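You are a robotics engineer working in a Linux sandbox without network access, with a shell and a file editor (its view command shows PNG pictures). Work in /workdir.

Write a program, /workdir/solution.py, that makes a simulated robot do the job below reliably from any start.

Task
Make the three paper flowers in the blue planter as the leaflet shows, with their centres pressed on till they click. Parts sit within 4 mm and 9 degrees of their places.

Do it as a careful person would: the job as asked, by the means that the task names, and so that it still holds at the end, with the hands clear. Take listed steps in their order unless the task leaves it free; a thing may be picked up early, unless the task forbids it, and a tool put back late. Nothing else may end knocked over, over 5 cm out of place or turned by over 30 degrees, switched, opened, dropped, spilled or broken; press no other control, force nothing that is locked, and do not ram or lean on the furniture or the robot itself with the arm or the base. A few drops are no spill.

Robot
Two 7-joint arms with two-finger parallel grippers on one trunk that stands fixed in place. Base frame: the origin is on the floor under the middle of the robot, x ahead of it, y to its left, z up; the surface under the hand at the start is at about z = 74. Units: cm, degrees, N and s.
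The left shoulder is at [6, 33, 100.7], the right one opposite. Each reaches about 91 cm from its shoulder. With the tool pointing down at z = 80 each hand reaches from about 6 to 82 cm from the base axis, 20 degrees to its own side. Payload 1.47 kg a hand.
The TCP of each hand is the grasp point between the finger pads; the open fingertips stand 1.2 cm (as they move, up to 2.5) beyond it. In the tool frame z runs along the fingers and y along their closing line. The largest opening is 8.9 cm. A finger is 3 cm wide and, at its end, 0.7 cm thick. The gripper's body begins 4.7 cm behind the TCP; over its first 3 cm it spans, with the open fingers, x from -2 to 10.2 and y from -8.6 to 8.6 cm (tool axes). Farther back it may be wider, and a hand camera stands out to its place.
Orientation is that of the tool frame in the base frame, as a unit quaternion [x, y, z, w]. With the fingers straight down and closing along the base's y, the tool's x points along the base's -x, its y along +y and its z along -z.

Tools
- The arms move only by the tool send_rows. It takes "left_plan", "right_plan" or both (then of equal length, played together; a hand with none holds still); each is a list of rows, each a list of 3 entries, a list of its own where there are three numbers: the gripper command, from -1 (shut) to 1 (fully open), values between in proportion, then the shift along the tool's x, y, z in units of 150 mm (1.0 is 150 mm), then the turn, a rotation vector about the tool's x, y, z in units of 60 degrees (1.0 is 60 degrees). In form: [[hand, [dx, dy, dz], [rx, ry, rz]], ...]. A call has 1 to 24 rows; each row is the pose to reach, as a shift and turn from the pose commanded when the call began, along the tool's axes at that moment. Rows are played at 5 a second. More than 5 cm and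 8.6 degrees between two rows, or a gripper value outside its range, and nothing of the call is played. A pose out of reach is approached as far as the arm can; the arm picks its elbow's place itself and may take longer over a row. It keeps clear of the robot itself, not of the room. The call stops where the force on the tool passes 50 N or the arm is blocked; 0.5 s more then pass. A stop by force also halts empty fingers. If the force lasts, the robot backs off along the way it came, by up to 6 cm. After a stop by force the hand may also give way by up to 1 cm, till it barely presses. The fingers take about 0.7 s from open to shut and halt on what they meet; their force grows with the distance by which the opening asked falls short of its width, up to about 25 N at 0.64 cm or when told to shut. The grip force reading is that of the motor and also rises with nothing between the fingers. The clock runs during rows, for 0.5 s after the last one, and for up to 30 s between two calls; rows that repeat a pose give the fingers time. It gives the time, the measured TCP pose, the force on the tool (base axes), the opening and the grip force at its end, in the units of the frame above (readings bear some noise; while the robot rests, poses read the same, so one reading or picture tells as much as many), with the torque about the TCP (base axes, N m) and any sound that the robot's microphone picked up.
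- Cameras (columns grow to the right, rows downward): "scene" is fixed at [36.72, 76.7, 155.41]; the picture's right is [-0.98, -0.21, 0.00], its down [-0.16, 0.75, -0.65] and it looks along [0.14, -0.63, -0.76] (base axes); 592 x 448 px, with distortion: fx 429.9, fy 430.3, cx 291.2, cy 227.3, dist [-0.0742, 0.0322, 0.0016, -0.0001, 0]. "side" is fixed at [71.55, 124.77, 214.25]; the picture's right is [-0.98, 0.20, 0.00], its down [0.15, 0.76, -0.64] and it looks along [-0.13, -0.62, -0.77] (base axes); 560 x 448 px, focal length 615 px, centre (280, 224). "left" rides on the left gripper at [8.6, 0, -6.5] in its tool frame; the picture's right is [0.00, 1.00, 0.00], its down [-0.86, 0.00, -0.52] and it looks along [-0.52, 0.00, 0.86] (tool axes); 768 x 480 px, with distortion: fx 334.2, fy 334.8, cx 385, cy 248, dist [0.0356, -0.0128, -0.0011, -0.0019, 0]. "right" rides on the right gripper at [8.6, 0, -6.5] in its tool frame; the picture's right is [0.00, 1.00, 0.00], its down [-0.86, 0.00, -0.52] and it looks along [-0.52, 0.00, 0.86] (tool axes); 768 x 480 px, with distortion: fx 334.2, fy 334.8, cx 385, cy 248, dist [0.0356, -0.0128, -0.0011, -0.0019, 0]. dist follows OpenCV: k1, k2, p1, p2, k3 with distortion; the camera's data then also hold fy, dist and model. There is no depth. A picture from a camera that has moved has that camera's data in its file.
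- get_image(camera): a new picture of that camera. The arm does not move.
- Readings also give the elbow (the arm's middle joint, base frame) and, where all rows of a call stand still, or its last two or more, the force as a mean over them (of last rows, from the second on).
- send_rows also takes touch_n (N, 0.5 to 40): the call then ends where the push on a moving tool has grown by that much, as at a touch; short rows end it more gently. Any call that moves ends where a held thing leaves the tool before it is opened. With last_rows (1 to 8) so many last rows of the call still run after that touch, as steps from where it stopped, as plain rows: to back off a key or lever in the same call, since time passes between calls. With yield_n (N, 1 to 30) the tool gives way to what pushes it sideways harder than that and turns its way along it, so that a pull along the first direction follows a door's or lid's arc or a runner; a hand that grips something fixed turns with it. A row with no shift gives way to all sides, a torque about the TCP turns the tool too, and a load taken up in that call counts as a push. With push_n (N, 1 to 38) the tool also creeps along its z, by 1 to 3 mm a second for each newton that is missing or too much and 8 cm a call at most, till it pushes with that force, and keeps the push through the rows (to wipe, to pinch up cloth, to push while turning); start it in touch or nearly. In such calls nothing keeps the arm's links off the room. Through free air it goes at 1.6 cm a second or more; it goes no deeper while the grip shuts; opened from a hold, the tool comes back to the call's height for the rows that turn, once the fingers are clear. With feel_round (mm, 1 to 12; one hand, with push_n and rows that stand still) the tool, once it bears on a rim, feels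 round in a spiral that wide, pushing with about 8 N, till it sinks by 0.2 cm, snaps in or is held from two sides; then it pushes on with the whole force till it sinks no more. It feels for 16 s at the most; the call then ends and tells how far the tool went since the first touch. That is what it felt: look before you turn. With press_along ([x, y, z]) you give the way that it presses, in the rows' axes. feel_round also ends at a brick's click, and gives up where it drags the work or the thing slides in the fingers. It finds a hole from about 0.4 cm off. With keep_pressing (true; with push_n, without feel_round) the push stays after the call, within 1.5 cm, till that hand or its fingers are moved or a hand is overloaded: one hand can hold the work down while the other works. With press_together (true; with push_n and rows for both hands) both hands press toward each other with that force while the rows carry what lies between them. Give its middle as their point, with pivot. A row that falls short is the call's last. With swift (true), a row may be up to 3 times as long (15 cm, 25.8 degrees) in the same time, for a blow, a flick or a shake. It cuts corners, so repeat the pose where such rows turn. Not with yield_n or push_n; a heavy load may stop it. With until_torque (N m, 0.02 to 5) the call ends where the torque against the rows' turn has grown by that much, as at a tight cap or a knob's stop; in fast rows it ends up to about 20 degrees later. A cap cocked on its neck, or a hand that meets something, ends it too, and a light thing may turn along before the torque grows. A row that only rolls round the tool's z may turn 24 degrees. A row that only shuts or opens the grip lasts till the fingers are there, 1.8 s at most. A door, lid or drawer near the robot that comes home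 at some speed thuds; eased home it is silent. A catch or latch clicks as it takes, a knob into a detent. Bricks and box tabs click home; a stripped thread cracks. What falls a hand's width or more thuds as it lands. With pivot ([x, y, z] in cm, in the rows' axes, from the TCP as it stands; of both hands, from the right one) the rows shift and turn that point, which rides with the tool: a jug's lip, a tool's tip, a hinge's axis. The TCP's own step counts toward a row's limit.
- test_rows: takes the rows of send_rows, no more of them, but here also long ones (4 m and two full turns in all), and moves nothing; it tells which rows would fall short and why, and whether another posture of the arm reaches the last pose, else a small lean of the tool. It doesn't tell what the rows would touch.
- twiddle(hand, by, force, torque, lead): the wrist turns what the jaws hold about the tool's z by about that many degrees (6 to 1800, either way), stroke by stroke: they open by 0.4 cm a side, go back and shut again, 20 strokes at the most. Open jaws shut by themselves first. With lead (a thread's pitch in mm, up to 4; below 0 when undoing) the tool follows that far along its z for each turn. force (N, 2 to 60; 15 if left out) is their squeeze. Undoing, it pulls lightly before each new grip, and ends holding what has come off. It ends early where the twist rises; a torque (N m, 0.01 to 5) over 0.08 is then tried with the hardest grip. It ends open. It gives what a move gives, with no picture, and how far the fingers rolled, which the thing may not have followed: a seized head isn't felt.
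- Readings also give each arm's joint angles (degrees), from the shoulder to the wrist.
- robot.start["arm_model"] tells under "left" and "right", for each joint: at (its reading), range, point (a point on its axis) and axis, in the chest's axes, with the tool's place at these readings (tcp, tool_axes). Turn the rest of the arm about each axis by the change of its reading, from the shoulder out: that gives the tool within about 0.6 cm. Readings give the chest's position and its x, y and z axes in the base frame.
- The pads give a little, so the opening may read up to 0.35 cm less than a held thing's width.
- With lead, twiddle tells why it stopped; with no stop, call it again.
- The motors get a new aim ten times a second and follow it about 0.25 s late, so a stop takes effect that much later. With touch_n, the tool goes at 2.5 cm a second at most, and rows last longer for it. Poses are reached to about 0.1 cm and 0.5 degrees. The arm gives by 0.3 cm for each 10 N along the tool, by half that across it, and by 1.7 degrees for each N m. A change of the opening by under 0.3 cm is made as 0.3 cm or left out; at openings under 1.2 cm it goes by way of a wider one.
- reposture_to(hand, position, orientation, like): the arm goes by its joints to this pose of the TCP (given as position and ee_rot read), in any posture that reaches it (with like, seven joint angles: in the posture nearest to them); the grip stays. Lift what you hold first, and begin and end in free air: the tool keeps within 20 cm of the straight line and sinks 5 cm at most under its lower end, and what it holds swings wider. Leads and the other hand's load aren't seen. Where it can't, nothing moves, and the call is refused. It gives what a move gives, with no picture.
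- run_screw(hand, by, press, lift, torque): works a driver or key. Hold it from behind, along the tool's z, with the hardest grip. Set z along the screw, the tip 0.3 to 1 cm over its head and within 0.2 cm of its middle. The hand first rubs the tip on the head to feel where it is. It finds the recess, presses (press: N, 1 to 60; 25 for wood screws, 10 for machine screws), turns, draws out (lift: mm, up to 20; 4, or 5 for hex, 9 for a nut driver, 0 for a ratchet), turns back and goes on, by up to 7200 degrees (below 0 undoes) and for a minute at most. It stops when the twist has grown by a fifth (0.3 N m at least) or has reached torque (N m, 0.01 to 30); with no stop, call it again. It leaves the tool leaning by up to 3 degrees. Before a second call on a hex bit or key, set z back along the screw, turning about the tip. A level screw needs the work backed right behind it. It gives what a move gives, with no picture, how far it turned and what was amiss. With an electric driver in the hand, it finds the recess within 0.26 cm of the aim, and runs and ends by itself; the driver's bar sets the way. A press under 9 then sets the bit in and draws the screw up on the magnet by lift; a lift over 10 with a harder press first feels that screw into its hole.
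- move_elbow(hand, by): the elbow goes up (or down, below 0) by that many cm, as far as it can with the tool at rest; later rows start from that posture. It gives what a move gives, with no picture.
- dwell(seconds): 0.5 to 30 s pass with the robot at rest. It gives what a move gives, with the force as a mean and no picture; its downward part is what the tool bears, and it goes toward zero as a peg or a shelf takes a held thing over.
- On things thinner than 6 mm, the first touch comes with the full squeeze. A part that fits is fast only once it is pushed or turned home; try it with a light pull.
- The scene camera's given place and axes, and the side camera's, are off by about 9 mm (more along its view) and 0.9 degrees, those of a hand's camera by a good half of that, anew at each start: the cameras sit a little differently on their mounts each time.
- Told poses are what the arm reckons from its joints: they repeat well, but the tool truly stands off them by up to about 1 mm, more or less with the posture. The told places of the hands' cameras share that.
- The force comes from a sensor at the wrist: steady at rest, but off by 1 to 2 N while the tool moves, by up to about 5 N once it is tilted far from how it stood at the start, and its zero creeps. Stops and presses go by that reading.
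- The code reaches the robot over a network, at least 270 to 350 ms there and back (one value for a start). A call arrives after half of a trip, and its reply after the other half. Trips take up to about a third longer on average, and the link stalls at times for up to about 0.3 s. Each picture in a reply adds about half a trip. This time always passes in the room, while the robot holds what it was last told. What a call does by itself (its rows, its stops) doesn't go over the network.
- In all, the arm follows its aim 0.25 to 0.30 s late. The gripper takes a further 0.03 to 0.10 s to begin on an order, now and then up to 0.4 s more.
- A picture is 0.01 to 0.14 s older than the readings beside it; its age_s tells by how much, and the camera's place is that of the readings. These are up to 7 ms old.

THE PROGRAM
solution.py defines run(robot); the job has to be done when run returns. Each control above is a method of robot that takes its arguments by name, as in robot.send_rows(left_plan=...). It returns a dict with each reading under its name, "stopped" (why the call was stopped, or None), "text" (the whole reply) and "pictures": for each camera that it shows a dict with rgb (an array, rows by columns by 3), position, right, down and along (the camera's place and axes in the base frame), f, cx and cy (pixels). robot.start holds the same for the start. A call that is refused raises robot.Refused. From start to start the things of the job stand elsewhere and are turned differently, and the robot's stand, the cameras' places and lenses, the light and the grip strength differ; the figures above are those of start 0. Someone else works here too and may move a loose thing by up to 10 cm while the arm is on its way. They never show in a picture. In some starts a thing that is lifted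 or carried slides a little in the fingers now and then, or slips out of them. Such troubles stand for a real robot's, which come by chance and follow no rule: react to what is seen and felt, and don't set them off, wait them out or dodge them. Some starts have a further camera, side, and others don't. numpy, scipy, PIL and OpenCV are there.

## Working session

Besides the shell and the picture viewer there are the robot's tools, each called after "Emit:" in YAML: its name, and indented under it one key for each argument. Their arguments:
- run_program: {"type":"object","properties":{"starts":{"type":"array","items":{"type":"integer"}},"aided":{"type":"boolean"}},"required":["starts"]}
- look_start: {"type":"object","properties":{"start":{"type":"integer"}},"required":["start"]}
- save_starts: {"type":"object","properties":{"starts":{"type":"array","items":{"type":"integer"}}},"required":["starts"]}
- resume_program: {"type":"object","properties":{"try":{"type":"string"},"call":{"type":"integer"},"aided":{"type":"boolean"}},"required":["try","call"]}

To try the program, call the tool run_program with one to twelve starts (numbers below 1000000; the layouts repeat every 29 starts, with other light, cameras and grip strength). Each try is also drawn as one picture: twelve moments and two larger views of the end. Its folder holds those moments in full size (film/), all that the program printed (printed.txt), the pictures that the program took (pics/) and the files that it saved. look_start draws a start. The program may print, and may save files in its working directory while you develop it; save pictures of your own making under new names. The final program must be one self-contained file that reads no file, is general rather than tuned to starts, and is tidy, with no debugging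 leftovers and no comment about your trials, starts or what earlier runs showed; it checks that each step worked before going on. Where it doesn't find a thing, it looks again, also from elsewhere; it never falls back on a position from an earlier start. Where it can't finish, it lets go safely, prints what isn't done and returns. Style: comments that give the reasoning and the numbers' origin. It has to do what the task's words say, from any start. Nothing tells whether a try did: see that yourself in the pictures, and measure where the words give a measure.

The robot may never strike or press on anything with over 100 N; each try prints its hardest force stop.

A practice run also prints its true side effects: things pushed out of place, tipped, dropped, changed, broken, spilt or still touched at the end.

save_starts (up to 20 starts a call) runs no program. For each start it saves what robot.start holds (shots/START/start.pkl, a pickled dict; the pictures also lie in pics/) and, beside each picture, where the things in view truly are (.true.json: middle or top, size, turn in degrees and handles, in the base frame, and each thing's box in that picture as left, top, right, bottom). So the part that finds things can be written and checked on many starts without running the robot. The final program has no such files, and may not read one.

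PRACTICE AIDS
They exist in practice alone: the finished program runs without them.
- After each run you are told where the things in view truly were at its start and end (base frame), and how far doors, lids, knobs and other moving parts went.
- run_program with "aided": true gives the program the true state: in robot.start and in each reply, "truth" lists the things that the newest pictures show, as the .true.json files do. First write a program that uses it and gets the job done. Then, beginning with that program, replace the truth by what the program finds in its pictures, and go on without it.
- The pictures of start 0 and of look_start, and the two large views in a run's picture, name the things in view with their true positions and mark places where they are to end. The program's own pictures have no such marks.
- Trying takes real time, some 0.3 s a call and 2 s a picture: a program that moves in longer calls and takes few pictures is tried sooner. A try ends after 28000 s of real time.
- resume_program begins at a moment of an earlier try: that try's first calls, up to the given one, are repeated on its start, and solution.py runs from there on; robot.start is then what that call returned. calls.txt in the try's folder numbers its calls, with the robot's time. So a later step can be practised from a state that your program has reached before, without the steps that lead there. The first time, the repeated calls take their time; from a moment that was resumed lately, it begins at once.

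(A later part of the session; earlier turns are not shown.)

```bash
cd /workdir/w; sed -n 200,400p src/f_bench.py; cat src/g_grasp.py
```

```text
            worth.append(shown ** 3 / norm(patch.view.camera[:3, 3] - thing.middle) * (shown > 0.4))
        return [patches[i] for i in np.argsort(worth)[::-1][:count] if worth[i] > 0]

    def make_out(self, thing, views):
        """Find how a roughly placed part lies: flat, askew on some edge, on its side or upside down."""
        kind = thing.kind
        patches = self.best_patches(thing, views, margin=1.6, cell=0.1)
        if len(patches) < 2:
            return False
        middle = frame(thing.middle, thing.pose[:3, :3] if kind in STEMS else rotation(UP * heading(thing.pose[:, 0])))
        ways = [(turn, LEVEL if kind is CENTRE else ROUGH) for turn in ((0, 0, 0), (180, 0, 0))]
        if kind is CENTRE:   # its outline tells too little of a tilt, so it is only tried in the ways it can rest
            ways += [(turn_of(spin(yaw)[:3, :3] @ rotation([90, 0, 0])), LEVEL * [1, 1, 1, 1, 1, 3]) for yaw in range(0, 360, 60)]
        elif kind not in STEMS:
            ways += [(turn, ROUGH) for turn in [(25, 0, 0), (-25, 0, 0), (0, 25, 0), (0, -25, 0)]
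                     + [(90, 0, 0), (-90, 0, 0)] * (kind is LEAF)]
        fits = [fit(patches, kind, middle @ frame(axes=rotation(turn)) @ frame(-kind.middle), spread, joint=middle)
                for turn, spread in ways]
        # Most parts stand upright, so another way of lying has to fit clearly better.
        thing.pose = min(fits, key=lambda found: found[1] * (1 if found[0][2, 2] > 0.7 else 1.15))[0]
        thing.capsized = kind in (LARGE, SMALL) and thing.tilt > 135
        return self.locate(thing, [patch.view for patch in patches])

    def refine(self, thing, views, spread, joint=None):
        """Fit a thing to these views; if it is not there, leave it as it was and return False."""
        before = thing.pose
        for margin, cell in ((1.5, 0.12), (0.6, 0.06)):
            patches = self.patches(thing, views, margin, cell)
            thing.pose = fit(patches, thing.kind, before, spread, thing.pose, joint)[0]
        thing.misfit = misfit(patches, thing.pose)
        if thing.misfit > MISFIT:
            thing.pose = before
        return thing.misfit <= MISFIT

    def locate(self, thing, views):
        """Refine the pose of a part that rests on the table, or of a stem that stands on its board."""
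        spread = LEVEL if thing.kind is CENTRE else STANDING if thing.sunk else LOOSE
        return self.refine(thing, views, spread, frame(thing.middle)) and not (thing.sunk and abs(thing.pose[2, 3] - TABLE - BOARD) > 1)

    def place_planter(self, pose):
        """Set the planter level on the table at this pose, with its flowers."""
        change = frame((*pose[:2, 3], TABLE)) @ spin(heading(pose[:, 0])) @ inverse(self.planter.pose)
        for thing in [self.planter] + [thing for thing in self.things if thing.flower is not None]:
            thing.pose = rigid(change @ thing.pose)

    def find_planter(self, views):
        """Place the planter roughly. Only blue and wood have a vote, as flowers may stand over it."""
        votes = Map(views, TABLE + PLANTER.height).votes
        blue, wood = votes[NAMES.index("blue")], votes[NAMES.index("wood")]
        for pose in Map.matches(blue / (blue + wood + 0.1), PLANTER, 0.3, 1):
            self.place_planter(pose @ spin(180 * (pose[:, 0] @ self.planter.pose[:, 0] < 0)))
            return True
        return False

    def follow_planter(self, arm):
        """See whether the planter has been moved, by the outline of its top."""
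        before, views = self.planter.pose, self.circle_planter(arm)
        found = self.find_planter(views + self.overview(arm))
        for _ in range(2):   # the flowers that mask it are better placed the second time
            top = Thing(PLANTER.above(PLANTER.height), "blue", self.planter.pose)
            found = found and self.refine(top, views, STANDING * [2, 2, 1, 0.1, 0.1, 5])
            self.place_planter(top.pose)
        if found and np.abs(apply(self.planter.pose, PLANTER.points) - apply(before, PLANTER.points)).max() > 0.3:
            print("The planter has been moved.")
            return True
        self.place_planter(before)
        return False

    def shapes(self, level=TABLE):
        """The known things that could be mistaken for a part on this level, or could hide it."""
        return [(thing.shape, thing.pose) for thing in self.things
                if all(thing is not arm.load for arm in self.arms) and (thing is not self.planter or level < thing.top)]

    def find_stems(self, views):
        """Standing stems are the thin columns that are green at every height."""
        green = np.mean([Map(views, TABLE + z, self.shapes()).share("green") for z in (4.5, 6.5, 8.5, 10.5)], axis=0)
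        options = []
        for pose in Map.matches(green, Kind("shaft", [circle(0.45, 0)]), 0.4, 5):
            stem = Thing(TALL, "green", shifted(pose, UP * BOARD))
            stem.sunk = SOCKET_HEIGHT
            patches = self.best_patches(stem, views, 6, margin=1.0, cell=0.1)
            fits = []
            for kind in STEMS if len(patches) > 1 else ():
                for patch in patches:
                    patch.shape = kind.above(stem.sunk)
                fits.append((*fit(patches, kind, stem.pose, STANDING), kind))
            options += [(cost / sum(found[1] for found in fits), stem, kind, fitted, patches) for fitted, cost, kind in fits]
        # The stem whose length is plainest gets its name first; a doubtful one takes the name that is left.
        for doubt, stem, kind, fitted, patches in sorted(options, key=lambda option: option[0]):
            if doubt < 0.6 and stem not in self.things and self.missing(kind, "green"):
                stem.kind, stem.pose = kind, fitted
                if self.locate(stem, [patch.view for patch in patches]):
                    self.things += [stem, Thing(SOCKET, "wood", frame(stem.pose[:3, 3]))]

    def find_fallen_stems(self, views):
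        """A stem that lies or leans is a rod of green in space; its collar tells which end is the foot."""
        heights = TABLE + np.arange(0.6, 10, 0.6)
        maps = (Map(views, z, self.shapes(z)) for z in heights)
        blobs, count = ndimage.label([(level.share("green") > 0.7) & (level.count > 1) for level in maps], np.ones((3, 3, 3)))
        for label in np.argsort(-np.bincount(blobs.ravel())[1:])[:3] + 1:
            layer, i, j = np.nonzero(blobs == label)
            points = np.column_stack([Map.XY[i, j], heights[layer]])
            axis = np.linalg.svd(points - points.mean(0), full_matrices=False)[2][0]
            along = (points - points.mean(0)) @ axis
            middle = points.mean(0) + axis * (along.min() + along.max()) / 2
            for kind in sorted(STEMS, key=lambda kind: abs(kind.height - TIP - np.ptp(along))):
                stem = Thing(kind, "green", frame(middle, tipped(axis)) @ frame(-kind.middle))
                if np.ptp(along) > 5 and self.missing(kind, "green") and self.make_out(stem, views):
                    self.things.append(stem)
                    break

    def missing(self, kind, colour):
        return KIT[kind, colour] - sum(thing.kind is kind and thing.colour == colour for thing in self.things)

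    def find_flat_parts(self, views, floor, ground):
        """Match the parts' top views on one level. ground marks the cells that a part may lie among."""
        level = Map(views, floor + 0.8, self.shapes(floor + 0.8))
        for kind, colour in KIT:
            if kind in STEMS or not self.missing(kind, colour):
                continue
            for pose in Map.matches(level.share(colour), kind, 0.25, self.missing(kind, colour) + 3):
                around = np.abs(norm(Map.XY - pose[:2, 3], axis=-1) - kind.span - 1.5) < 1
                thing = Thing(kind, colour, shifted(pose, UP * (floor - TABLE)))
                if self.missing(kind, colour) and ground[around].mean() > 0.5 and self.make_out(thing, views):
                    self.things.append(thing)

    def find_parts(self, views):
        """Add the parts that these views show and that are not yet known."""
        if any(self.missing(kind, "green") for kind in STEMS):
            self.find_stems(views)
        # A part lies on wood or by the planter, unlike the flowers printed on the leaflet.
        near_planter = Map.footprint(PLANTER, self.planter.pose, 5.0)
        self.find_flat_parts(views, TABLE + BOARD / 2, Map.bare(views, TABLE + BOARD / 2) | near_planter)
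        if any(self.missing(*part) for part in KIT):
            self.find_flat_parts(views, self.planter.top + 0.5, near_planter)
        if any(self.missing(kind, "green") for kind in STEMS):
            self.find_fallen_stems(views)

    def map_room(self, views):
        """Carve away the space through which some view saw the table. What remains, and is no part
        of the job, is furniture or wall: the leaflet, the tin, the basket, and whatever they hide."""
        levels = np.arange(0.5, 30, 2.5)
        solid = np.array([~Map.bare(views, TABLE + z) for z in levels])
        for thing in self.things:
            solid[0] &= ~Map.footprint(thing.kind, thing.pose, 3.0 if thing is self.planter else 1.5)
        solid[0] = ndimage.binary_opening(solid[0], disc(1.5 / Map.CELL)) & (Map.XY[..., 0] > 33)
        solid[0] = ndimage.binary_closing(np.pad(solid[0], 9, "edge"), disc(2 / Map.CELL))[9:-9, 9:-9]
        columns = np.cumprod(solid, axis=0)[:, ::5, ::5] > 0
        columns = np.concatenate([columns[:1], columns, *[columns[-1:]] * 12])   # walls go on upwards
        skin = columns & ~ndimage.binary_erosion(columns, border_value=1)
        layer, i, j = np.nonzero(skin)
        self.room = np.column_stack([Map.XY[::5, ::5][i, j], TABLE + levels[0] + 2.5 * layer])

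    def survey(self):
        """Look over the table, calibrate both cameras, and find the parts and the furniture."""
        views = {arm: [arm.view] + self.overview(arm) for arm in self.arms}
        for arm in self.arms:
            self.measure_table_colour(arm, views[arm])
        for arm in self.arms[::-1]:
            for attempt in range(3):
                if self.find_planter(views[arm]):
                    views[arm] += self.circle_planter(arm)
                    if self.calibrate(arm, views[arm]):
                        break
                views[arm] = self.overview(arm, 3 * attempt - 3)
            else:
                raise Trouble(f"the {arm.name} camera does not show the planter's holes")
        self.things = [self.planter]
        views = sum(views.values(), [])
        self.find_parts(views)
        for arm in self.arms:
            if any(self.missing(*part) for part in KIT):
                views += self.overview(arm, 5)
                self.find_parts(views)
        self.map_room(views)

    def search(self, kind, colour):
        """Look over the table for a part whose place is not known, from somewhere else each time."""
        views = []
        for shift, arm in itertools.product((0, None, 5, -5), self.arms[::-1] if kind in (*STEMS, LARGE) else self.arms):
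            if not self.missing(kind, colour):
                return
            views += self.circle_planter(arm) if shift is None else self.overview(arm, shift)
            self.find_parts(views)

# ---------------------------------------------------------------- grasps

# The leaflet's steps, each with the parts for the holes in the order of HOLES.
STEPS = [[(SHORT, "green"), (SHORT, "green"), (TALL, "green")], [(LEAF, "green")] * 3,
         [(LARGE, "pink"), (LARGE, "pink"), (LARGE, "purple")],
         [(SMALL, "white"), (SMALL, "white"), (SMALL, "orange")], [(CENTRE, "yellow")] * 3]
# In the leaflet the leaves point 35 degrees left of the planter's length, and one petal of each ring along it.
YAW = {LEAF: 35.0}
# Where the hubs come to rest, over the top of the green shaft.
STACK = {LARGE: 0.0, SMALL: 1.15, CENTRE: 2.5}
# The pads' corners go this far over a hub's foot: as low as the petals let them.
PINCH = {LEAF: 0.35, LARGE: 0.5, SMALL: 0.65, CENTRE: 0.35}
STEM_GRIP = 4.4          # below the tip, so that the pads bear on the shaft
PITCHES = (-58, 32)      # on the table, beyond these the hand's back or its camera would touch
SNUG = 0.9               # the least clearance for slow, straight moves
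ASKEW = 10.0             # a part tilted by more is laid flat before it is mounted

# berth is the tool's axes at the flower, or None if the part is only to be laid down again.
Grasp = collections.namedtuple("Grasp", "cost arm yaw pitch berth")


def opening_for(thing):
    """Petals rise outwards, so the fingers get deepest on a ring if they only just pass its hub."""
    return thing.width + (1.9 if thing.kind in STEMS else 1.1 if thing.kind is CENTRE or thing.capsized else 0.6)


def hover(kind):
    """How high over its way in a part is brought before it is looked at. A stem may have slid 4 cm on the way."""
    return 4.5 if kind in STEMS else 2.5


def waist(kind):
    """The point of a part's axis that is held."""
    return UP * (kind.height - STEM_GRIP if kind in STEMS else 0.8)


def grasp_pose(thing, yaw, pitch):
    """A standing stem is held with the middle of the pads, all else with their lowest corners."""
    kind, axes = thing.kind, leaning(yaw, pitch)
    point = apply(thing.pose, waist(kind))
    if kind in STEMS and thing.tilt < 45:
        return frame(point - axes @ (0, 0, 0.6), axes)
    floor = max(apply(thing.pose, kind.points)[:, 2].min(), TABLE)
    if thing.capsized:   # flat pads would ride up its petals, so their corners go into two notches
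        return frame((*point[:2], floor) - axes @ (-1.5, 0, fingertip(thing.width)), axes)
    if thing.tilt < 45:
        corner = 1.3 * np.clip(lean(inverse(frame(axes=axes)) @ thing.pose) / 20, -1, 1)
        pose = frame(apply(thing.pose, UP * PINCH[kind]) - axes @ (corner, 0, 2.5), axes)
        return shifted(pose, UP * max(0, floor + 0.22 - apply(pose, [(-1.5, 0, 2.5), (1.5, 0, 2.5)])[:, 2].min()))
    # A part that is to be turned over is held as far from the corner as the table allows, or else the other
    # corner would stand out below it afterwards. For that, only the top 6 mm of an upturned hub are held.
    point = apply(thing.pose, UP * 0.58) if thing.tilt > 135 else point + 0.2 * axes[:, 2]
    corner = max(-0.4, 1.5 - (point[2] - floor - 0.12) / max(np.sin(np.radians(abs(pitch))), 0.1))
    return frame(point - axes @ (corner * np.sign(pitch), 0, 2.5), axes)


def squared(kind, hold):
    """A part's pose in the tool once the jaws have centred it and set its axis square to them."""
    axis = hold[:3, 2]
    about = np.cross(axis, axis * [1, 0, 1])
    axes = rotation(about / (norm(about) + 1e-9) * angle_between(axis, axis * [1, 0, 1])) @ hold[:3, :3]
    return frame(apply(hold, waist(kind)) * [1, 0, 1] - axes @ waist(kind), axes)


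def lean(hold):
    """The pitch of the hand at which the part in it is upright."""
    return -np.degrees(np.arctan2(hold[0, 2], -hold[2, 2]))


def resting_pitch(thing, hold):
    """The pitch at which to set a part down, and how far that leaves it from upright. A part that is
    let go within 35 degrees of upright falls on its foot; else it is turned as far as the hand can."""
    if thing.kind in STEMS:   # it would not stay standing, so it is laid flat
        return np.clip(lean(hold) - 90 * np.sign(lean(hold)), *PITCHES), 45
    if thing.capsized:        # on edge, its weight is on the side of its foot, on to which it then falls
        return 48, 87
    left = lean(hold) - np.clip(lean(hold), *PITCHES)
    if thing.kind is CENTRE and 35 < abs(left) < 85:   # from there it would tumble over, but on its side it stays put
        left = 85 * np.sign(left)
    return lean(hold) - left, abs(left)


def awkwardness(thing, pose, pitch):
    """How badly a grasp suits the part's shape; None if it cannot work."""
    kind, closing = thing.kind, pose[:3, 1] @ thing.pose[:3, :3]
    skew = np.degrees(np.arcsin(min(abs(closing[2]), 1)))
    if skew > 20 or thing.capsized and abs(wrap(heading(closing) - 180 / kind.folds, 360 / kind.folds)) > 7.5:
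        return None
    cost = skew / 6 + 3 * sum(abs(pose[:3, 1] @ failed[:, 1]) > 0.9 for failed in thing.failed)
    if kind in (LEAF, SMALL):   # between two petals the fingers get deeper
        cost += (1 + np.cos(np.radians(kind.folds * heading(closing)))) * (1.2 if kind is LEAF else 0.5)
    best = -22 if kind in STEMS else -37 * (thing.tilt < 45)
    return cost + abs((lean(inverse(pose) @ thing.pose) if thing.tilt < 45 else pitch / 3) - best) / 12


class Planner(Bench):
    """Chooses the arm and the hand's turn for taking a part and for putting it in its place."""

    def flower(self, along):
        """What is mounted over a hole, from the stem up."""
        return sorted((thing for thing in self.things if thing.flower == along), key=lambda thing: thing.pose[2, 3])

    def seat(self, kind, along):
        """The pose of a part in the finished flower, if the stem stands upright."""
        stem = STEPS[0][HOLES.index(along)][0]
        height = 0 if kind in STEMS else COLLAR if kind is LEAF else stem.height - TIP + STACK[kind]
        return self.planter.pose @ frame((along, 0, PLANTER.height - HOLE_DEPTH + height)) @ spin(YAW.get(kind, 0))

    def way_in(self, kind, along):
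        """How far a part goes down from where it enters to its seat."""
        stem = STEPS[0][HOLES.index(along)][0]
        return HOLE_DEPTH if kind in STEMS else self.seat(stem, along)[2, 3] + stem.height - self.seat(kind, along)[2, 3]

    def strain(self, arm, poses, gap, cloud, mate=None, load=None, least=SNUG):
        """The cost of working at these poses, which grows as room, reach and the wrist's turn run out."""
        room, elbow = 3.0, BENT
        for pose in poses:
            joints = arm.solve(pose)
            if joints is None:
                return np.inf
            room, elbow = min(room, clearance(arm, pose, joints, gap, cloud, mate, load)), min(elbow, joints[3])
            if room < least:
                return np.inf
        return 1.5 * (3 - room) + (joints[6] / 110) ** 2 + BENT - elbow

    def berths(self, arm, thing, hold, along):
        """The ways (cost, the part's pose) in which an arm can put the part that it holds so on its seat."""
        kind, mates = thing.kind, [mate for mate in self.flower(along) if mate is not thing]
        cloud = self.cloud(arm, [thing, *mates] + [self.planter] * (kind in STEMS))
        mate = np.vstack([mate.cloud for mate in mates] + [self.planter.cloud])
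        for turn in np.arange(0, 360, 360 / (kind.folds or 18)):
            seat = self.seat(kind, along) @ spin(turn)
            poses = [shifted(seat, UP * rise) @ inverse(hold) for rise in np.linspace(0, self.way_in(kind, along) + hover(kind) + 0.5, 3)]
            cost = self.strain(arm, poses, opening_for(thing), cloud, mate, (kind, hold))
            if cost < np.inf:
                yield cost, seat

    def mates(self, thing):
        """The points of a part, and of the flower that it is on."""
        return np.vstack([mate.cloud for mate in (self.flower(thing.flower) if thing.flower is not None else [thing])])

    def headroom(self, thing, pose):
        """How far the tool must rise from a grasp for its fingertips to pass 3 cm over the part or its flower."""
        return self.mates(thing)[:, 2].max() + 3.0 - apply(pose, (0, 0, 2.5))[2]

    def grasps(self, thing, arms=None, least=SNUG):
        """The grasps (cost, arm, yaw, pitch) that leave this much room and have a way out, cheapest first."""
        kind, found, routes = thing.kind, [], {}
        pitches = ((-45,) if thing.capsized else (PITCHES[0], -45, -30, 0, 15, PITCHES[1]) if thing.tilt > 45
                   else (-30, -20, -8) if kind in STEMS else (-55, -46, -38, -25, -8, 15))
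        mate = self.mates(thing)
        for arm in arms or self.arms:
            cloud = self.cloud(arm, self.flower(thing.flower) if thing.flower is not None else [thing])
            routes[arm] = Route(arm, cloud)
            for yaw, pitch in itertools.product(range(0, 360, 15 if least >= SNUG else 5), pitches):
                pose = grasp_pose(thing, yaw, pitch)
                cost = awkwardness(thing, pose, pitch)
                if cost is not None:
                    over = shifted(pose, UP * self.headroom(thing, pose))
                    cost += self.strain(arm, [pose, over], opening_for(thing), cloud, mate, least=least)
                    found += [(cost, arm, yaw, pitch, over)] * bool(cost < np.inf)
        for *grasp, over in sorted(found, key=lambda grasp: grasp[0]):
            if routes[grasp[1]].leads_out(over):
                yield grasp

    def cramped(self, thing):
        """Whether a loose part lies so near the planter that the flowers will be in the way of taking it."""
        if thing.kind in STEMS or norm(self.planter.cloud[:, :2] - thing.middle[:2], axis=1).min() > 12:
            return False
        now = self.things
        self.things = [other for other in now if other.kind not in STEMS]
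        self.things += [Thing(kind, colour, self.seat(kind, along)) for step in STEPS[:3] for along, (kind, colour) in zip(HOLES, step)]
        cramped = next(self.grasps(thing, least=1.6), None) is None
        self.things = now
        return cramped

    def ready(self, thing):
        """Whether a part lies so that it can be held well enough for mounting."""
        if thing.kind is CENTRE:   # one that is askew shows it by resting neither on the table nor on a board
            return thing.tilt < ASKEW and abs(abs(thing.pose[2, 3] - TABLE - BOARD / 2) - BOARD / 2) < 0.22
        return thing.kind in STEMS or thing.tilt < ASKEW

    def choose(self, thing, along, arms=None, least=SNUG):
        """The best grasp: one in which the part can go to its seat, or else one in which it can be laid down
        better; or None. As a last resort it may be with either arm, in finer turns and with half the room."""
        best, detour = Grasp(np.inf, None, 0, 0, None), 8.0
        for cost, arm, yaw, pitch in self.grasps(thing, arms, least):
            if cost >= best.cost:
                break
            hold = squared(thing.kind, inverse(grasp_pose(thing, yaw, pitch)) @ thing.pose)
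            options = [(detour + resting_pitch(thing, hold)[1] / 3, None)] * (not thing.sunk)
            if along is not None and self.ready(thing) and (thing.kind in STEMS or -50 < lean(hold) < -20):
                options += [(more, (seat @ inverse(hold))[:3, :3]) for more, seat in self.berths(arm, thing, hold, along)]
            for more, berth in options:
                if cost + more < best.cost:
                    best = Grasp(cost + more, arm, yaw, pitch, berth)
        if best.arm is None and (arms or least == SNUG):
            return self.choose(thing, along, None, SNUG if arms else SNUG / 2)
        return best if best.arm else None

    def obstacle(self, thing):
        """A loose neighbour that can be taken, and without which this part could be taken too; or None."""
        now = self.things
        for other in now:
            if other is not thing and other.kind.bore and other.flower is None \
                    and norm(other.middle - thing.middle) < other.kind.span + thing.kind.height / 2 + 6:
                self.things = [rest for rest in now if rest is not other]
                helps = next(self.grasps(thing), None)
                self.things = now
                if helps and self.choose(other, None):
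                    return other
        return None

    def dragging(self, thing):
        """The arm, the pose of its shut fingertips on top of a part, and the shift that draws it into the open."""
        top = apply(thing.pose, waist(thing.kind))
        top[2] += thing.kind.radius if 45 < thing.tilt < 135 else thing.kind.height / 2
        others = np.vstack([self.room] + [other.cloud for other in self.things if other is not thing])
        others = others[others[:, 2] < top[2] + 5, :2]
        shift = max(circle(6, 0, 16), key=lambda shift: sum(
            min(norm(others - (top + shift * part)[:2], axis=1).min(), 9) for part in (0.3, 0.6, 1)))
        options = []
        for arm, yaw, (pitch, roll) in itertools.product(self.arms, range(0, 360, 20), ((0, 0), (-40, 0), (0, 38), (0, -38))):
            axes = leaning(yaw, pitch) @ rotation([roll, 0, 0])
            tip = -np.sign(np.round(axes[2], 3)) * (1.3, 0.6, 0) + UP * fingertip(0)   # the end that is lowest
            pose = frame(top - axes @ tip, axes)
            poses = [pose, shifted(pose, 1.5 * UP), shifted(pose, shift), shifted(pose, shift + 4 * UP)]
            options.append((self.strain(arm, poses, 0, self.cloud(arm, [thing]), least=0.3), arm, pose))
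        cost, arm, pose = min(options, key=lambda option: option[0])
        if cost == np.inf:
            raise Trouble(f"no way to get at the {thing}")
        return arm, pose, shift

    def clearing(self, arm):
        """The tool pose at which to lay the load down: on the bare strip of table before the boards,
        which both arms reach from all sides, and as far from other things as may be."""
        thing, hold = arm.load, arm.hold
        pitch = resting_pitch(thing, hold)[0]
        ends = np.vstack([apply(hold, thing.kind.points), corners(*finger_boxes(arm.gap)[0])])
        body = np.vstack([corners(*box) for box in HAND])   # if this would touch first, the load is let go a little higher
        cloud, options = self.cloud(arm), []
        for spot in grid([35.0, 38.0], np.arange(-24, 25, 4.0), [TABLE]).reshape(-1, 3):
            free = norm(cloud[cloud[:, 2] < TABLE + 20, :2] - spot[:2], axis=1).min()
            for yaw in range(0, 360, 30) if free > max(thing.kind.span, thing.kind.height / 3) + 2 else ():
                axes = leaning(yaw, pitch)
                pose = frame(spot - axes @ apply(hold, thing.kind.middle) * [1, 1, 0] - (ends @ axes[2]).min() * UP, axes)
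                pose[2, 3] = max(pose[2, 3], TABLE + BOARD + 1.0 - (body @ axes[2]).min())
                cost = self.strain(arm, [pose, shifted(pose, 6 * UP)], opening_for(thing), cloud, load=(thing.kind, hold))
                if thing.kind in STEMS:   # with its tip towards this arm's side, the same arm can take it to stand it up
                    cost += 6 * (1 - arm.side * (axes @ hold[:3, 2])[1])
                options.append((cost + max(0, 14 - free) + abs(spot[1]) / 15 + norm(spot - thing.middle) / 20, pose))
        cost, pose = min(options, key=lambda option: option[0], default=(np.inf, None))
        if cost == np.inf:
            raise Trouble(f"no room to lay down the {thing}")
        return pose
```

```bash
cd /workdir/w; cat src/h_job.py
```

```text
# ---------------------------------------------------------------- the job

# How far a part in the fingers may be off: along the jaws, across them and along its axis, and about these.
FIRM = np.array([0.1, 0.08, 0.04, 0.2, 0.3, 3.0])
SLID = np.array([0.5, 0.3, 0.3, 1, 6, 16.0])
PLANTED = np.array([0.15, 0.15, 0.15, 2, 2, 6.0])   # a stem may lean in its hole by 2.6 degrees
# From this depth on a part is past the last rim that it can land on, and falls home if it is let go.
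THREADED = {SHORT: 0.7, TALL: 0.7, LEAF: TIP + 0.7, LARGE: 0.7, SMALL: 0.7, CENTRE: 0.3}
TOUCH = 3.0
# Where to try when a part lands on a rim: a sunflower spiral, as a bore takes its stem from only 0.6 mm off.
PECKS = [apply(spin(137.5 * i), (0.05 * np.sqrt(i), 0, 0)) for i in range(8)]


class Job(Planner):

    def check_hold(self, arm):
        """See that the load is still in the fingers, and measure how it sits there. One picture tells
        little of a tilt, so the part counts as sitting as it was grasped unless it has plainly slid."""
        self.check_grip(arm)
        thing, view = arm.load, arm.look()
        believed, jaws = view.tool @ arm.grasped, view.tool[:3, 1]
        across = np.cross(jaws, believed[:3, 2]) / norm(np.cross(jaws, believed[:3, 2]))
        axes = np.column_stack([across, np.cross(believed[:3, 2], across), believed[:3, 2]])
        joint = frame(apply(believed, waist(thing.kind)), axes)
        # A stem can slide a long way through the fingers, down to its tip.
        slides = range(6) if thing.kind in STEMS else () if thing.kind is CENTRE else (0,)
        guesses = [(0, FIRM)] + [(slid, SLID) for slid in slides]
        best = np.inf
        for slid, spread in guesses:
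            thing.pose = believed @ frame(-UP * slid)
            if best > 0.05 and self.refine(thing, [view], spread, joint) and thing.misfit < best - 0.05:
                best, arm.hold = thing.misfit, inverse(view.tool) @ thing.pose
                arm.grasped = arm.grasped if spread is FIRM else arm.hold
        thing.pose = arm.pose @ arm.hold
        if best == np.inf:
            raise Trouble(f"the {thing} is not seen in the fingers")

    def rise(self, arm, height, step=1.0):
        """Go straight up, as far as the arm reaches."""
        for part in (1, 0.75, 0.5, 0.25):
            joints = arm.solve(shifted(arm.pose, UP * height * part))
            if joints is not None and joints[3] > min(arm.joints[3] - 3, BENT):
                return arm.move(shifted(arm.pose, UP * height * part), step)

    def let_go(self, arm, height):
        thing, arm.load = arm.load, None
        arm.grip(opening_for(thing))
        self.rise(arm, height)

    def shut(self, arm, thing):
        """Shut the fingers, and tell whether they hold the part. Petals are only squeezed until they bear."""
        if not thing.capsized:
            arm.grip(0)
            return abs(arm.gap - thing.width) < 0.3
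        # The fingers have felt the table, and will lengthen as they shut.
        arm.move(arm.pose @ frame(UP * (fingertip(arm.gap) - fingertip(thing.width) - 0.08)))
        for opening in thing.width + np.arange(0.15, -0.8, -0.3):
            arm.grip(opening)
            if arm.squeeze > 1.5:
                return True
        return False

    def take(self, thing, arm, yaw, pitch):
        """Go down on a part that has just been located, and shut the fingers on it."""
        kind, pose = thing.kind, grasp_pose(thing, yaw, pitch)
        over = self.headroom(thing, pose)
        self.travel(arm, shifted(pose, UP * over))
        before = thing.middle
        if not self.refine(thing, [arm.look()], np.array([0.3, 0.3, 0.02, 0.3, 0.3, 1.0]), frame(before)) \
                or norm(thing.middle - before) > 0.5:
            raise Trouble(f"the {thing} is no longer where it was")
        pose = grasp_pose(thing, yaw, pitch)
        arm.move(shifted(pose, UP * (over - 0.5)))
        if not arm.line(shifted(pose, UP * 1.3), 0.4, touch_n=TOUCH)["stopped"]:
            arm.line(shifted(pose, -UP * thing.capsized), 0.1, touch_n=2.0)
        # The pads must overlap the hub by 1.5 mm at least.
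        if arm.pose[2, 3] - pose[2, 3] < (1.0 if kind in STEMS else kind.height - PINCH[kind] - 0.15):
            if self.shut(arm, thing):
                arm.load = thing
                arm.hold = arm.grasped = squared(kind, inverse(arm.pose) @ thing.pose)
                return
            arm.grip(opening_for(thing))
        arm.move(shifted(pose, UP * over), 1.0)
        raise Trouble(f"the fingers did not get hold of the {thing}")

    def examine(self, arm, thing, axes):
        """Locate a loose part from near. If it is gone, see whether the same pictures show it elsewhere."""
        views = self.stereo(arm, thing, axes)
        found = self.locate(thing, views)
        if not thing.sunk and (not found or thing.misfit > 0.1 or thing.kind is CENTRE):   # it may lie another way up
            found = self.make_out(thing, views)
        if not found:
            self.forget(thing)
            self.find_parts(views)
            raise Trouble(f"the {thing} is no longer where it was")

    def fetch(self, thing, along, grasp):
        """Look closely at a part and pick it up. Returns the grasp that was used."""
        try:
            for _ in range(3):
                before, planned = thing.pose, grasp
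                grasp.arm.grip(opening_for(thing))
                self.examine(grasp.arm, thing, leaning(grasp.yaw, 0))
                grasp = self.choose(thing, along, [grasp.arm] if norm(thing.pose - before) < 0.5 else None)
                if grasp is None:
                    raise Trouble(f"no way to take hold of the {thing}")
                if grasp.arm is planned.arm and abs(wrap(grasp.yaw - planned.yaw)) < 50:
                    break
            self.take(thing, grasp.arm, grasp.yaw, grasp.pitch)
        except Trouble:
            thing.failed.append(leaning(planned.yaw, planned.pitch))
            raise
        sunk, thing.sunk, thing.failed = thing.sunk, 0.0, []
        self.rise(grasp.arm, sunk + 3.0, 0.6)
        self.check_hold(grasp.arm)
        return grasp

    def lay_down(self, arm):
        """Put the load on the table by touch, as it may hang lower than it is thought to."""
        thing, pose = arm.load, self.clearing(arm)
        self.travel(arm, shifted(pose, 5 * UP))
        if not arm.line(shifted(pose, 1.2 * UP), 0.3, touch_n=TOUCH)["stopped"]:
            arm.line(shifted(pose, -0.3 * UP), 0.1, touch_n=2.0)
        self.let_go(arm, 7)
        self.examine(arm, thing, pose[:3, :3])

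    def pivot(self, along):
        """The point about which a stem leans in its hole."""
        return self.hole(along) - UP * HOLE_DEPTH / 2

    def measure(self, thing, views, turns=(0,), heights=()):
        """Fit a mounted part, trying these turns on its seat, at these heights over it and where it was last known.
        A fit counts only if a part on a stem can be so: nearly level, over the hole, and not below its seat."""
        before, seat, fits = thing.pose, self.seat(thing.kind, thing.flower), []
        heights = [0] + [height for height in (*heights, self.errors(thing)[0]) if height > 0.5]
        for height, turn in itertools.product(heights, turns):
            thing.pose = frame(seat[:3, 3] + UP * height) @ spin(heading(before[:, 0]) + turn)
            if self.refine(thing, views, PLANTED, frame(self.pivot(thing.flower))):
                over, beside, _ = self.errors(thing)
                fits += [(thing.misfit, thing.pose)] * bool(thing.tilt < 15 and over > -0.6 and beside < 0.9)
        thing.misfit, thing.pose = min(fits, key=lambda found: found[0], default=(1.0, before))
        return bool(fits)

    def verify(self, arm, thing, axes):
        """Measure a mounted part, looking again from elsewhere if the first pictures do not show it."""
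        return any(self.measure(thing, views) for views in itertools.islice(self.sightings(arm, thing, axes), 3))

    def inspect(self, arm, thing, axes):
        """Measure the top part of a flower. If it is not there, either it or the planter has gone elsewhere."""
        if not self.verify(arm, thing, axes):
            if not self.follow_planter(arm):
                self.forget(thing)
            raise Trouble(f"the {thing} is not where it should be")

    def find_way_in(self, arm, along, axes):
        """Measure a flower as it stands. Returns the point where the next part enters, and the stem's direction."""
        flower, hole = self.flower(along), self.hole(along)
        if not flower:
            for views in itertools.islice(self.sightings(arm, Thing(HOLE, "dark", frame(hole)), axes), 2):
                found = [find_hole(view, hole) for view in views]
                if all(point is not None for point in found):
                    return np.mean(found, axis=0), UP
            self.follow_planter(arm)
            raise Trouble("the hole is not where it was")
        top = flower[0] if flower[-1].kind is LEAF else flower[-1]   # the leaves sit too low to tell the lean
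        if top is flower[-1] or not self.verify(arm, top, axes):
            self.inspect(arm, flower[-1], axes)
        axis = top.pose[:3, 2] if top.kind in STEMS else top.middle - self.pivot(along)
        axis = axis / norm(axis)
        height = self.seat(flower[0].kind, along)[2, 3] + flower[0].kind.height
        return top.middle + axis * (height - top.middle[2]), axis

    def slide(self, arm, start, axis, depth):
        """Lower the load along the stem's axis, gently where it may land. Returns how far below start it got."""
        def gone():
            return (start[:3, 3] - arm.load.pose[:3, 3]) @ axis

        # It may land as it enters, on the shoulder below the tip, and on its seat.
        stages = [(0.5, 0.1, TOUCH), (depth - 0.7, 0.3, TOUCH), (depth + 0.3, 0.1, TOUCH)]
        if arm.load.kind is LEAF:   # a firmer push takes it over the shoulder's very edge
            stages[1:1] = [(TIP - 0.5, 0.3, TOUCH), (TIP + 0.8, 0.1, 2 * TOUCH)]
        arm.move(shifted(start, -axis * gone()) @ inverse(arm.hold), 0.3)
        for end, step, force in stages:
            if end > gone() + 0.05 and arm.line(shifted(start, -axis * end) @ inverse(arm.hold), step, touch_n=force)["stopped"]:
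                break
        self.check_grip(arm)
        return gone()

    def insert(self, arm, start, axis, depth):
        """Feel the load down to its seat. Where it lands short, lift it a little and try beside."""
        arm.clicked = arm.load.clicked
        for offset in PECKS:
            if self.slide(arm, shifted(start, offset), axis, depth) > THREADED[arm.load.kind]:
                return True
            arm.move(shifted(arm.pose, 0.4 * axis), 0.2)
        arm.move(shifted(start, 2.5 * axis) @ inverse(arm.hold), 0.6)
        return False

    def release(self, arm, along):
        """Leave the load on its flower."""
        thing = arm.load
        thing.flower, thing.clicked, thing.sunk = along, arm.clicked, HOLE_DEPTH * (thing.kind in STEMS)
        self.let_go(arm, self.headroom(thing, arm.pose))

    def mount(self, arm, along, known):
        """Bring the load over its flower, slide it on, and let go. False if it cannot be done in this hold.
        known is the way in, if this arm has measured it already."""
        thing, depth = arm.load, self.way_in(arm.load.kind, along)
        for way in (known, None, None, None):
            berths = list(self.berths(arm, thing, arm.hold, along))
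            if not berths:
                return False
            seat = min(berths, key=lambda berth: berth[0])[1]
            entry, axis = way or self.find_way_in(arm, along, (seat @ inverse(arm.hold))[:3, :3])
            start = frame(entry, tipped(axis) @ seat[:3, :3])
            self.travel(arm, shifted(start, hover(thing.kind) * axis) @ inverse(arm.hold))
            self.check_hold(arm)
            arm.move(shifted(start, 0.8 * axis) @ inverse(arm.hold), 0.5)
            self.check_hold(arm)
            if self.insert(arm, start, axis, depth):
                self.release(arm, along)
                return True
        return False

    def errors(self, thing):
        """How far a mounted part is over its seat, beside it, and turned from its place."""
        seat = self.seat(thing.kind, thing.flower)
        turn = wrap(heading(thing.pose[:, 0]) - heading(seat[:, 0]), 360 / thing.kind.folds) if thing.kind.folds else 0
        return thing.pose[2, 3] - seat[2, 3], norm(thing.pose[:2, 3] - seat[:2, 3]), turn

    def seated(self, thing, margin=1.0):
        """Whether a part is down to within the task's 4 mm, and turned right to within this share of its 9 degrees."""
        height, _, turn = self.errors(thing)
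        return height < 0.4 and abs(turn) < 9 * margin

    def fell_home(self, kind, colour, along):
        """Whether a lost part is on its flower after all, having slipped out over it."""
        seat = self.seat(kind, along)
        thing = Thing(kind, colour, seat)
        thing.flower, thing.sunk = along, HOLE_DEPTH * (kind in STEMS)
        arm = self.nearest(seat[:3, 3])
        views = self.stereo(arm, thing, leaning(self.far_side(arm, seat[:3, 3]), 0))
        shoulder = [self.way_in(kind, along) - TIP] * (kind is LEAF)   # a leaf pair may rest on the top of the shaft
        self.measure(thing, views, range(0, 360 // kind.folds, 15) if kind.folds else [0], shoulder)
        self.things += [thing] * bool(thing.misfit < MISFIT / 2)
        return thing in self.things

    def nearest(self, point):
        return min(self.arms, key=lambda arm: norm(arm.shoulder - point) + 8 * (norm(arm.pose - self.home(arm)) < 1))

    def add(self, kind, colour, along):
        """Make one attempt at adding a part to a flower."""
        if self.missing(kind, colour) and self.fell_home(kind, colour, along):
            return
        self.search(kind, colour)
        loose = [thing for thing in self.things if (thing.kind, thing.colour, thing.flower) == (kind, colour, None)]
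        if not loose:   # it may have been taken for another of its colour, so all these are sought afresh
            self.things = [thing for thing in self.things if thing.colour != colour or thing.flower is not None]
            raise Trouble(f"no {colour} {kind.name} is in sight")
        thing = min(loose, key=lambda thing: len(thing.failed) * 15 + thing.middle[0])
        # The flower is measured first, while nothing in the fingers hides it.
        planned = self.choose(thing, along)
        if planned is None:
            return self.make_room(thing)
        ways = {} if planned.berth is None else {planned.arm: self.find_way_in(planned.arm, along, planned.berth)}
        grasp = self.fetch(thing, along, planned)
        if grasp.berth is not None and self.mount(grasp.arm, along, ways.get(grasp.arm)):
            self.inspect(grasp.arm, thing, grasp.arm.pose[:3, :3])

    def adjust(self, thing):
        """Take hold of a part on its flower, lift it a little, turn it towards its place and lower it."""
        kind, along = thing.kind, thing.flower
        turn = np.clip(-self.errors(thing)[2], -30, 30)
        cloud = {arm: self.cloud(arm, self.flower(along)) for arm in self.arms}
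        for _, arm, yaw, pitch in self.grasps(thing):
            poses = [shifted(grasp_pose(thing, yaw + turn, pitch), UP * rise) for rise in (0, self.way_in(kind, along) + 2)]
            if self.strain(arm, poses, opening_for(thing), cloud[arm], self.mates(thing)) < np.inf:
                break
        else:
            raise Trouble(f"no way to take hold of the {thing} on its flower")
        arm.grip(opening_for(thing))
        self.inspect(arm, thing, leaning(yaw, 0))
        axis = thing.pose[:3, 2]
        start = frame(thing.pose[:3, 3] + axis * (self.way_in(kind, along) - self.errors(thing)[0]), thing.pose[:3, :3])
        start = start @ spin(np.clip(-self.errors(thing)[2], -30, 30))
        self.take(thing, arm, yaw, pitch)
        arm.move(shifted(arm.pose, 0.25 * axis), 0.1)
        thing.flower = None
        if self.insert(arm, start, axis, self.way_in(kind, along)):
            self.release(arm, along)
            self.inspect(arm, thing, arm.pose[:3, :3])

    def press(self, along):
        """Push a centre straight down with the shut fingertips, harder step by step, till it clicks.
        A stem has play in its hole, so the fingertips also draw the flower upright and keep it so."""
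        centre = self.flower(along)[-1]
        options = []
        for arm, yaw in itertools.product(self.arms, range(0, 360, 15)):
            pose = frame(centre.middle + UP * (CENTRE.height / 2 + fingertip(0)), leaning(yaw, 0))
            cost = self.strain(arm, [pose, shifted(pose, 4 * UP)], 0, self.cloud(arm, self.flower(along)))
            options.append((cost + norm(centre.middle - arm.shoulder) / 30 + (arm is not self.nearest(centre.middle)), arm, yaw))
        cost, arm, yaw = min(options, key=lambda option: option[0])
        if cost == np.inf:
            raise Trouble("no room to press the centre")
        arm.grip(0)
        self.find_way_in(arm, along, leaning(yaw, 0))
        pose = frame(apply(centre.pose, UP * CENTRE.height) + UP * fingertip(0), leaning(yaw, 0))
        self.travel(arm, shifted(pose, 3 * UP))
        arm.look()
        arm.move(shifted(pose, 0.8 * UP))
        arm.clicked = centre.clicked
        if arm.line(shifted(pose, -0.6 * UP), 0.1, touch_n=2.0)["stopped"]:
            upright, given = (self.hole(along) - arm.pose[:3, 3]) * [1, 1, 0], np.zeros(3)
            arm.send([shifted(arm.pose, upright * part) for part in (0, 0, 0.25, 0.5, 0.75, 1, 1)], push_n=4)
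            for force in (8, 13, 18, 23, 28, 33, 38, 38):
                if arm.clicked:
                    break
                # The arm gives sideways under the push. Each step takes that back, and the last call undoes it.
                back = (self.hole(along) - arm.pose[:3, 3]) * [1.3, 1.3, 0]
                given += back
                arm.send([shifted(arm.pose, back)] * 8, push_n=force)
            arm.send([shifted(arm.pose, -given * min(row / 4, 1)) for row in range(1, 9)], push_n=1)
        centre.clicked = arm.clicked
        arm.move(shifted(arm.pose, 4 * UP), 0.5)
        self.inspect(arm, centre, pose[:3, :3])

    def review(self, along):
        """Measure all that shows of a flower once more, as later steps may have shifted its parts."""
        _, leaves, *rings, centre = self.flower(along)
        arm = self.nearest(centre.middle)
        axes = leaning(self.far_side(arm, centre.middle), 0)
        views = self.stereo(arm, centre, axes)
        for ring in rings:
            self.measure(ring, views)
        if not self.measure(centre, views):
            self.inspect(arm, centre, axes)
        self.measure(leaves, self.stereo(arm, leaves, axes))

    def unload(self):
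        for arm in self.arms:
            if arm.load and not self.dropped(arm):
                self.lay_down(arm)

    def move_aside(self, thing):
        grasp = self.choose(thing, None)
        if grasp is None:
            return self.make_room(thing)
        self.fetch(thing, None, grasp)

    def make_room(self, thing):
        """No hand can get at a part. Take away the neighbour that is in the way, or else draw the part into
        the open under a light push of the fingertips, whose rubber grips better than the table does."""
        arm = self.nearest(thing.middle)
        self.examine(arm, thing, leaning(self.far_side(arm, thing.middle), 0))
        if self.choose(thing, None):
            return
        if other := self.obstacle(thing):
            return self.move_aside(other)
        arm, pose, shift = self.dragging(thing)
        arm.grip(0)
        self.travel(arm, shifted(pose, shift + 4 * UP))
        arm.move(shifted(pose, shift / 2 + 1.5 * UP), 0.8)
        arm.move(shifted(pose, 1.5 * UP), 0.8)
        if arm.line(shifted(pose, -0.6 * UP), 0.1, touch_n=2.0)["stopped"]:
            arm.move(shifted(arm.pose, -0.08 * UP))   # some 3 N more, by the arm's give
            arm.line(shifted(arm.pose, shift), 0.4, touch_n=10)
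            thing.pose = shifted(thing.pose, (arm.pose - pose)[:3, 3] * [1, 1, 0])
        arm.move(shifted(pose, (arm.pose - pose)[:3, 3] * [1, 1, 0] + 1.5 * UP), 0.8)
        arm.move(shifted(pose, shift + 4 * UP), 0.8)
        self.examine(arm, thing, leaning(self.far_side(arm, thing.middle), 0))

    def tasks(self):
        """What is left to do, in the leaflet's order, as (action, its arguments, the tries allowed). Parts are
        set right while they are on top, and to well within the tolerance, as later steps may shift them a little."""
        for thing in self.things if len(self.flower(HOLES[-1])) == 0 else ():
            if thing.kind.bore and self.cramped(thing):
                yield self.move_aside, (thing,), 2
        for number, step in enumerate(STEPS):
            for along, (kind, colour) in zip(HOLES, step):
                flower = self.flower(along)
                if len(flower) == number:
                    yield self.add, (kind, colour, along), 12
                elif len(flower) == number + 1 and not self.seated(flower[-1], 0.6):
                    yield self.adjust, (flower[-1],), 5
        for along in HOLES:
            flower = self.flower(along)
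            if len(flower) == len(STEPS) and (not flower[-1].clicked or self.errors(flower[-1])[1] > 0.22):
                yield self.press, (along,), 4
        for along in HOLES:
            if len(self.flower(along)) == len(STEPS):
                yield self.review, (along,), 1

    def make_flowers(self):
        self.survey()
        tries = collections.Counter()
        for _ in range(100):   # some twenty tasks, and room for repeats
            task = next((task for task in self.tasks() if tries[task] < task[2]), None)
            if task is None:
                return
            tries[task] += 1
            try:
                self.unload()
                task[0](*task[1])
                self.unload()
            except Trouble as trouble:
                print(f"Trying again: {trouble}.")

    def shortfalls(self):
        """What is not as it should be, by the newest measurement of each part."""
        for along, name in zip(HOLES, ("first end", "other end", "middle")):
            flower = self.flower(along)
            for kind, colour in [step[HOLES.index(along)] for step in STEPS[len(flower):]]:
                yield f"the {name} flower lacks its {colour} {kind.name}"
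            for thing in flower:
                if not self.seated(thing) or self.errors(thing)[1] > 0.4:
                    yield f"the {thing} of the {name} flower is out of place"
                elif thing.kind is CENTRE and not thing.clicked:
                    yield f"the centre of the {name} flower has not clicked"

    def stand_back(self):
        """Put down whatever is held, on the spot if there is no way elsewhere, and take both hands away."""
        def lower(arm):
            if arm.load:
                arm.line(shifted(arm.pose, UP * (TABLE - arm.load.cloud[:, 2].min())), 0.3, touch_n=TOUCH)
                self.let_go(arm, 7)

        for action in [self.unload] + [functools.partial(step, arm) for step in (lower, self.park) for arm in self.arms]:
            try:
                action()
            except Trouble as trouble:
                print(f"Cannot stand back fully: {trouble}.")


def run(robot):
    job = Job(robot)
    try:
        job.make_flowers()
    except Trouble as trouble:
        print(f"Giving up: {trouble}.")
    finally:
        job.stand_back()
    shortfalls = list(job.shortfalls())
    print("Not done: " + "; ".join(shortfalls) + "." if shortfalls else "Done: the three flowers are made.")
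```

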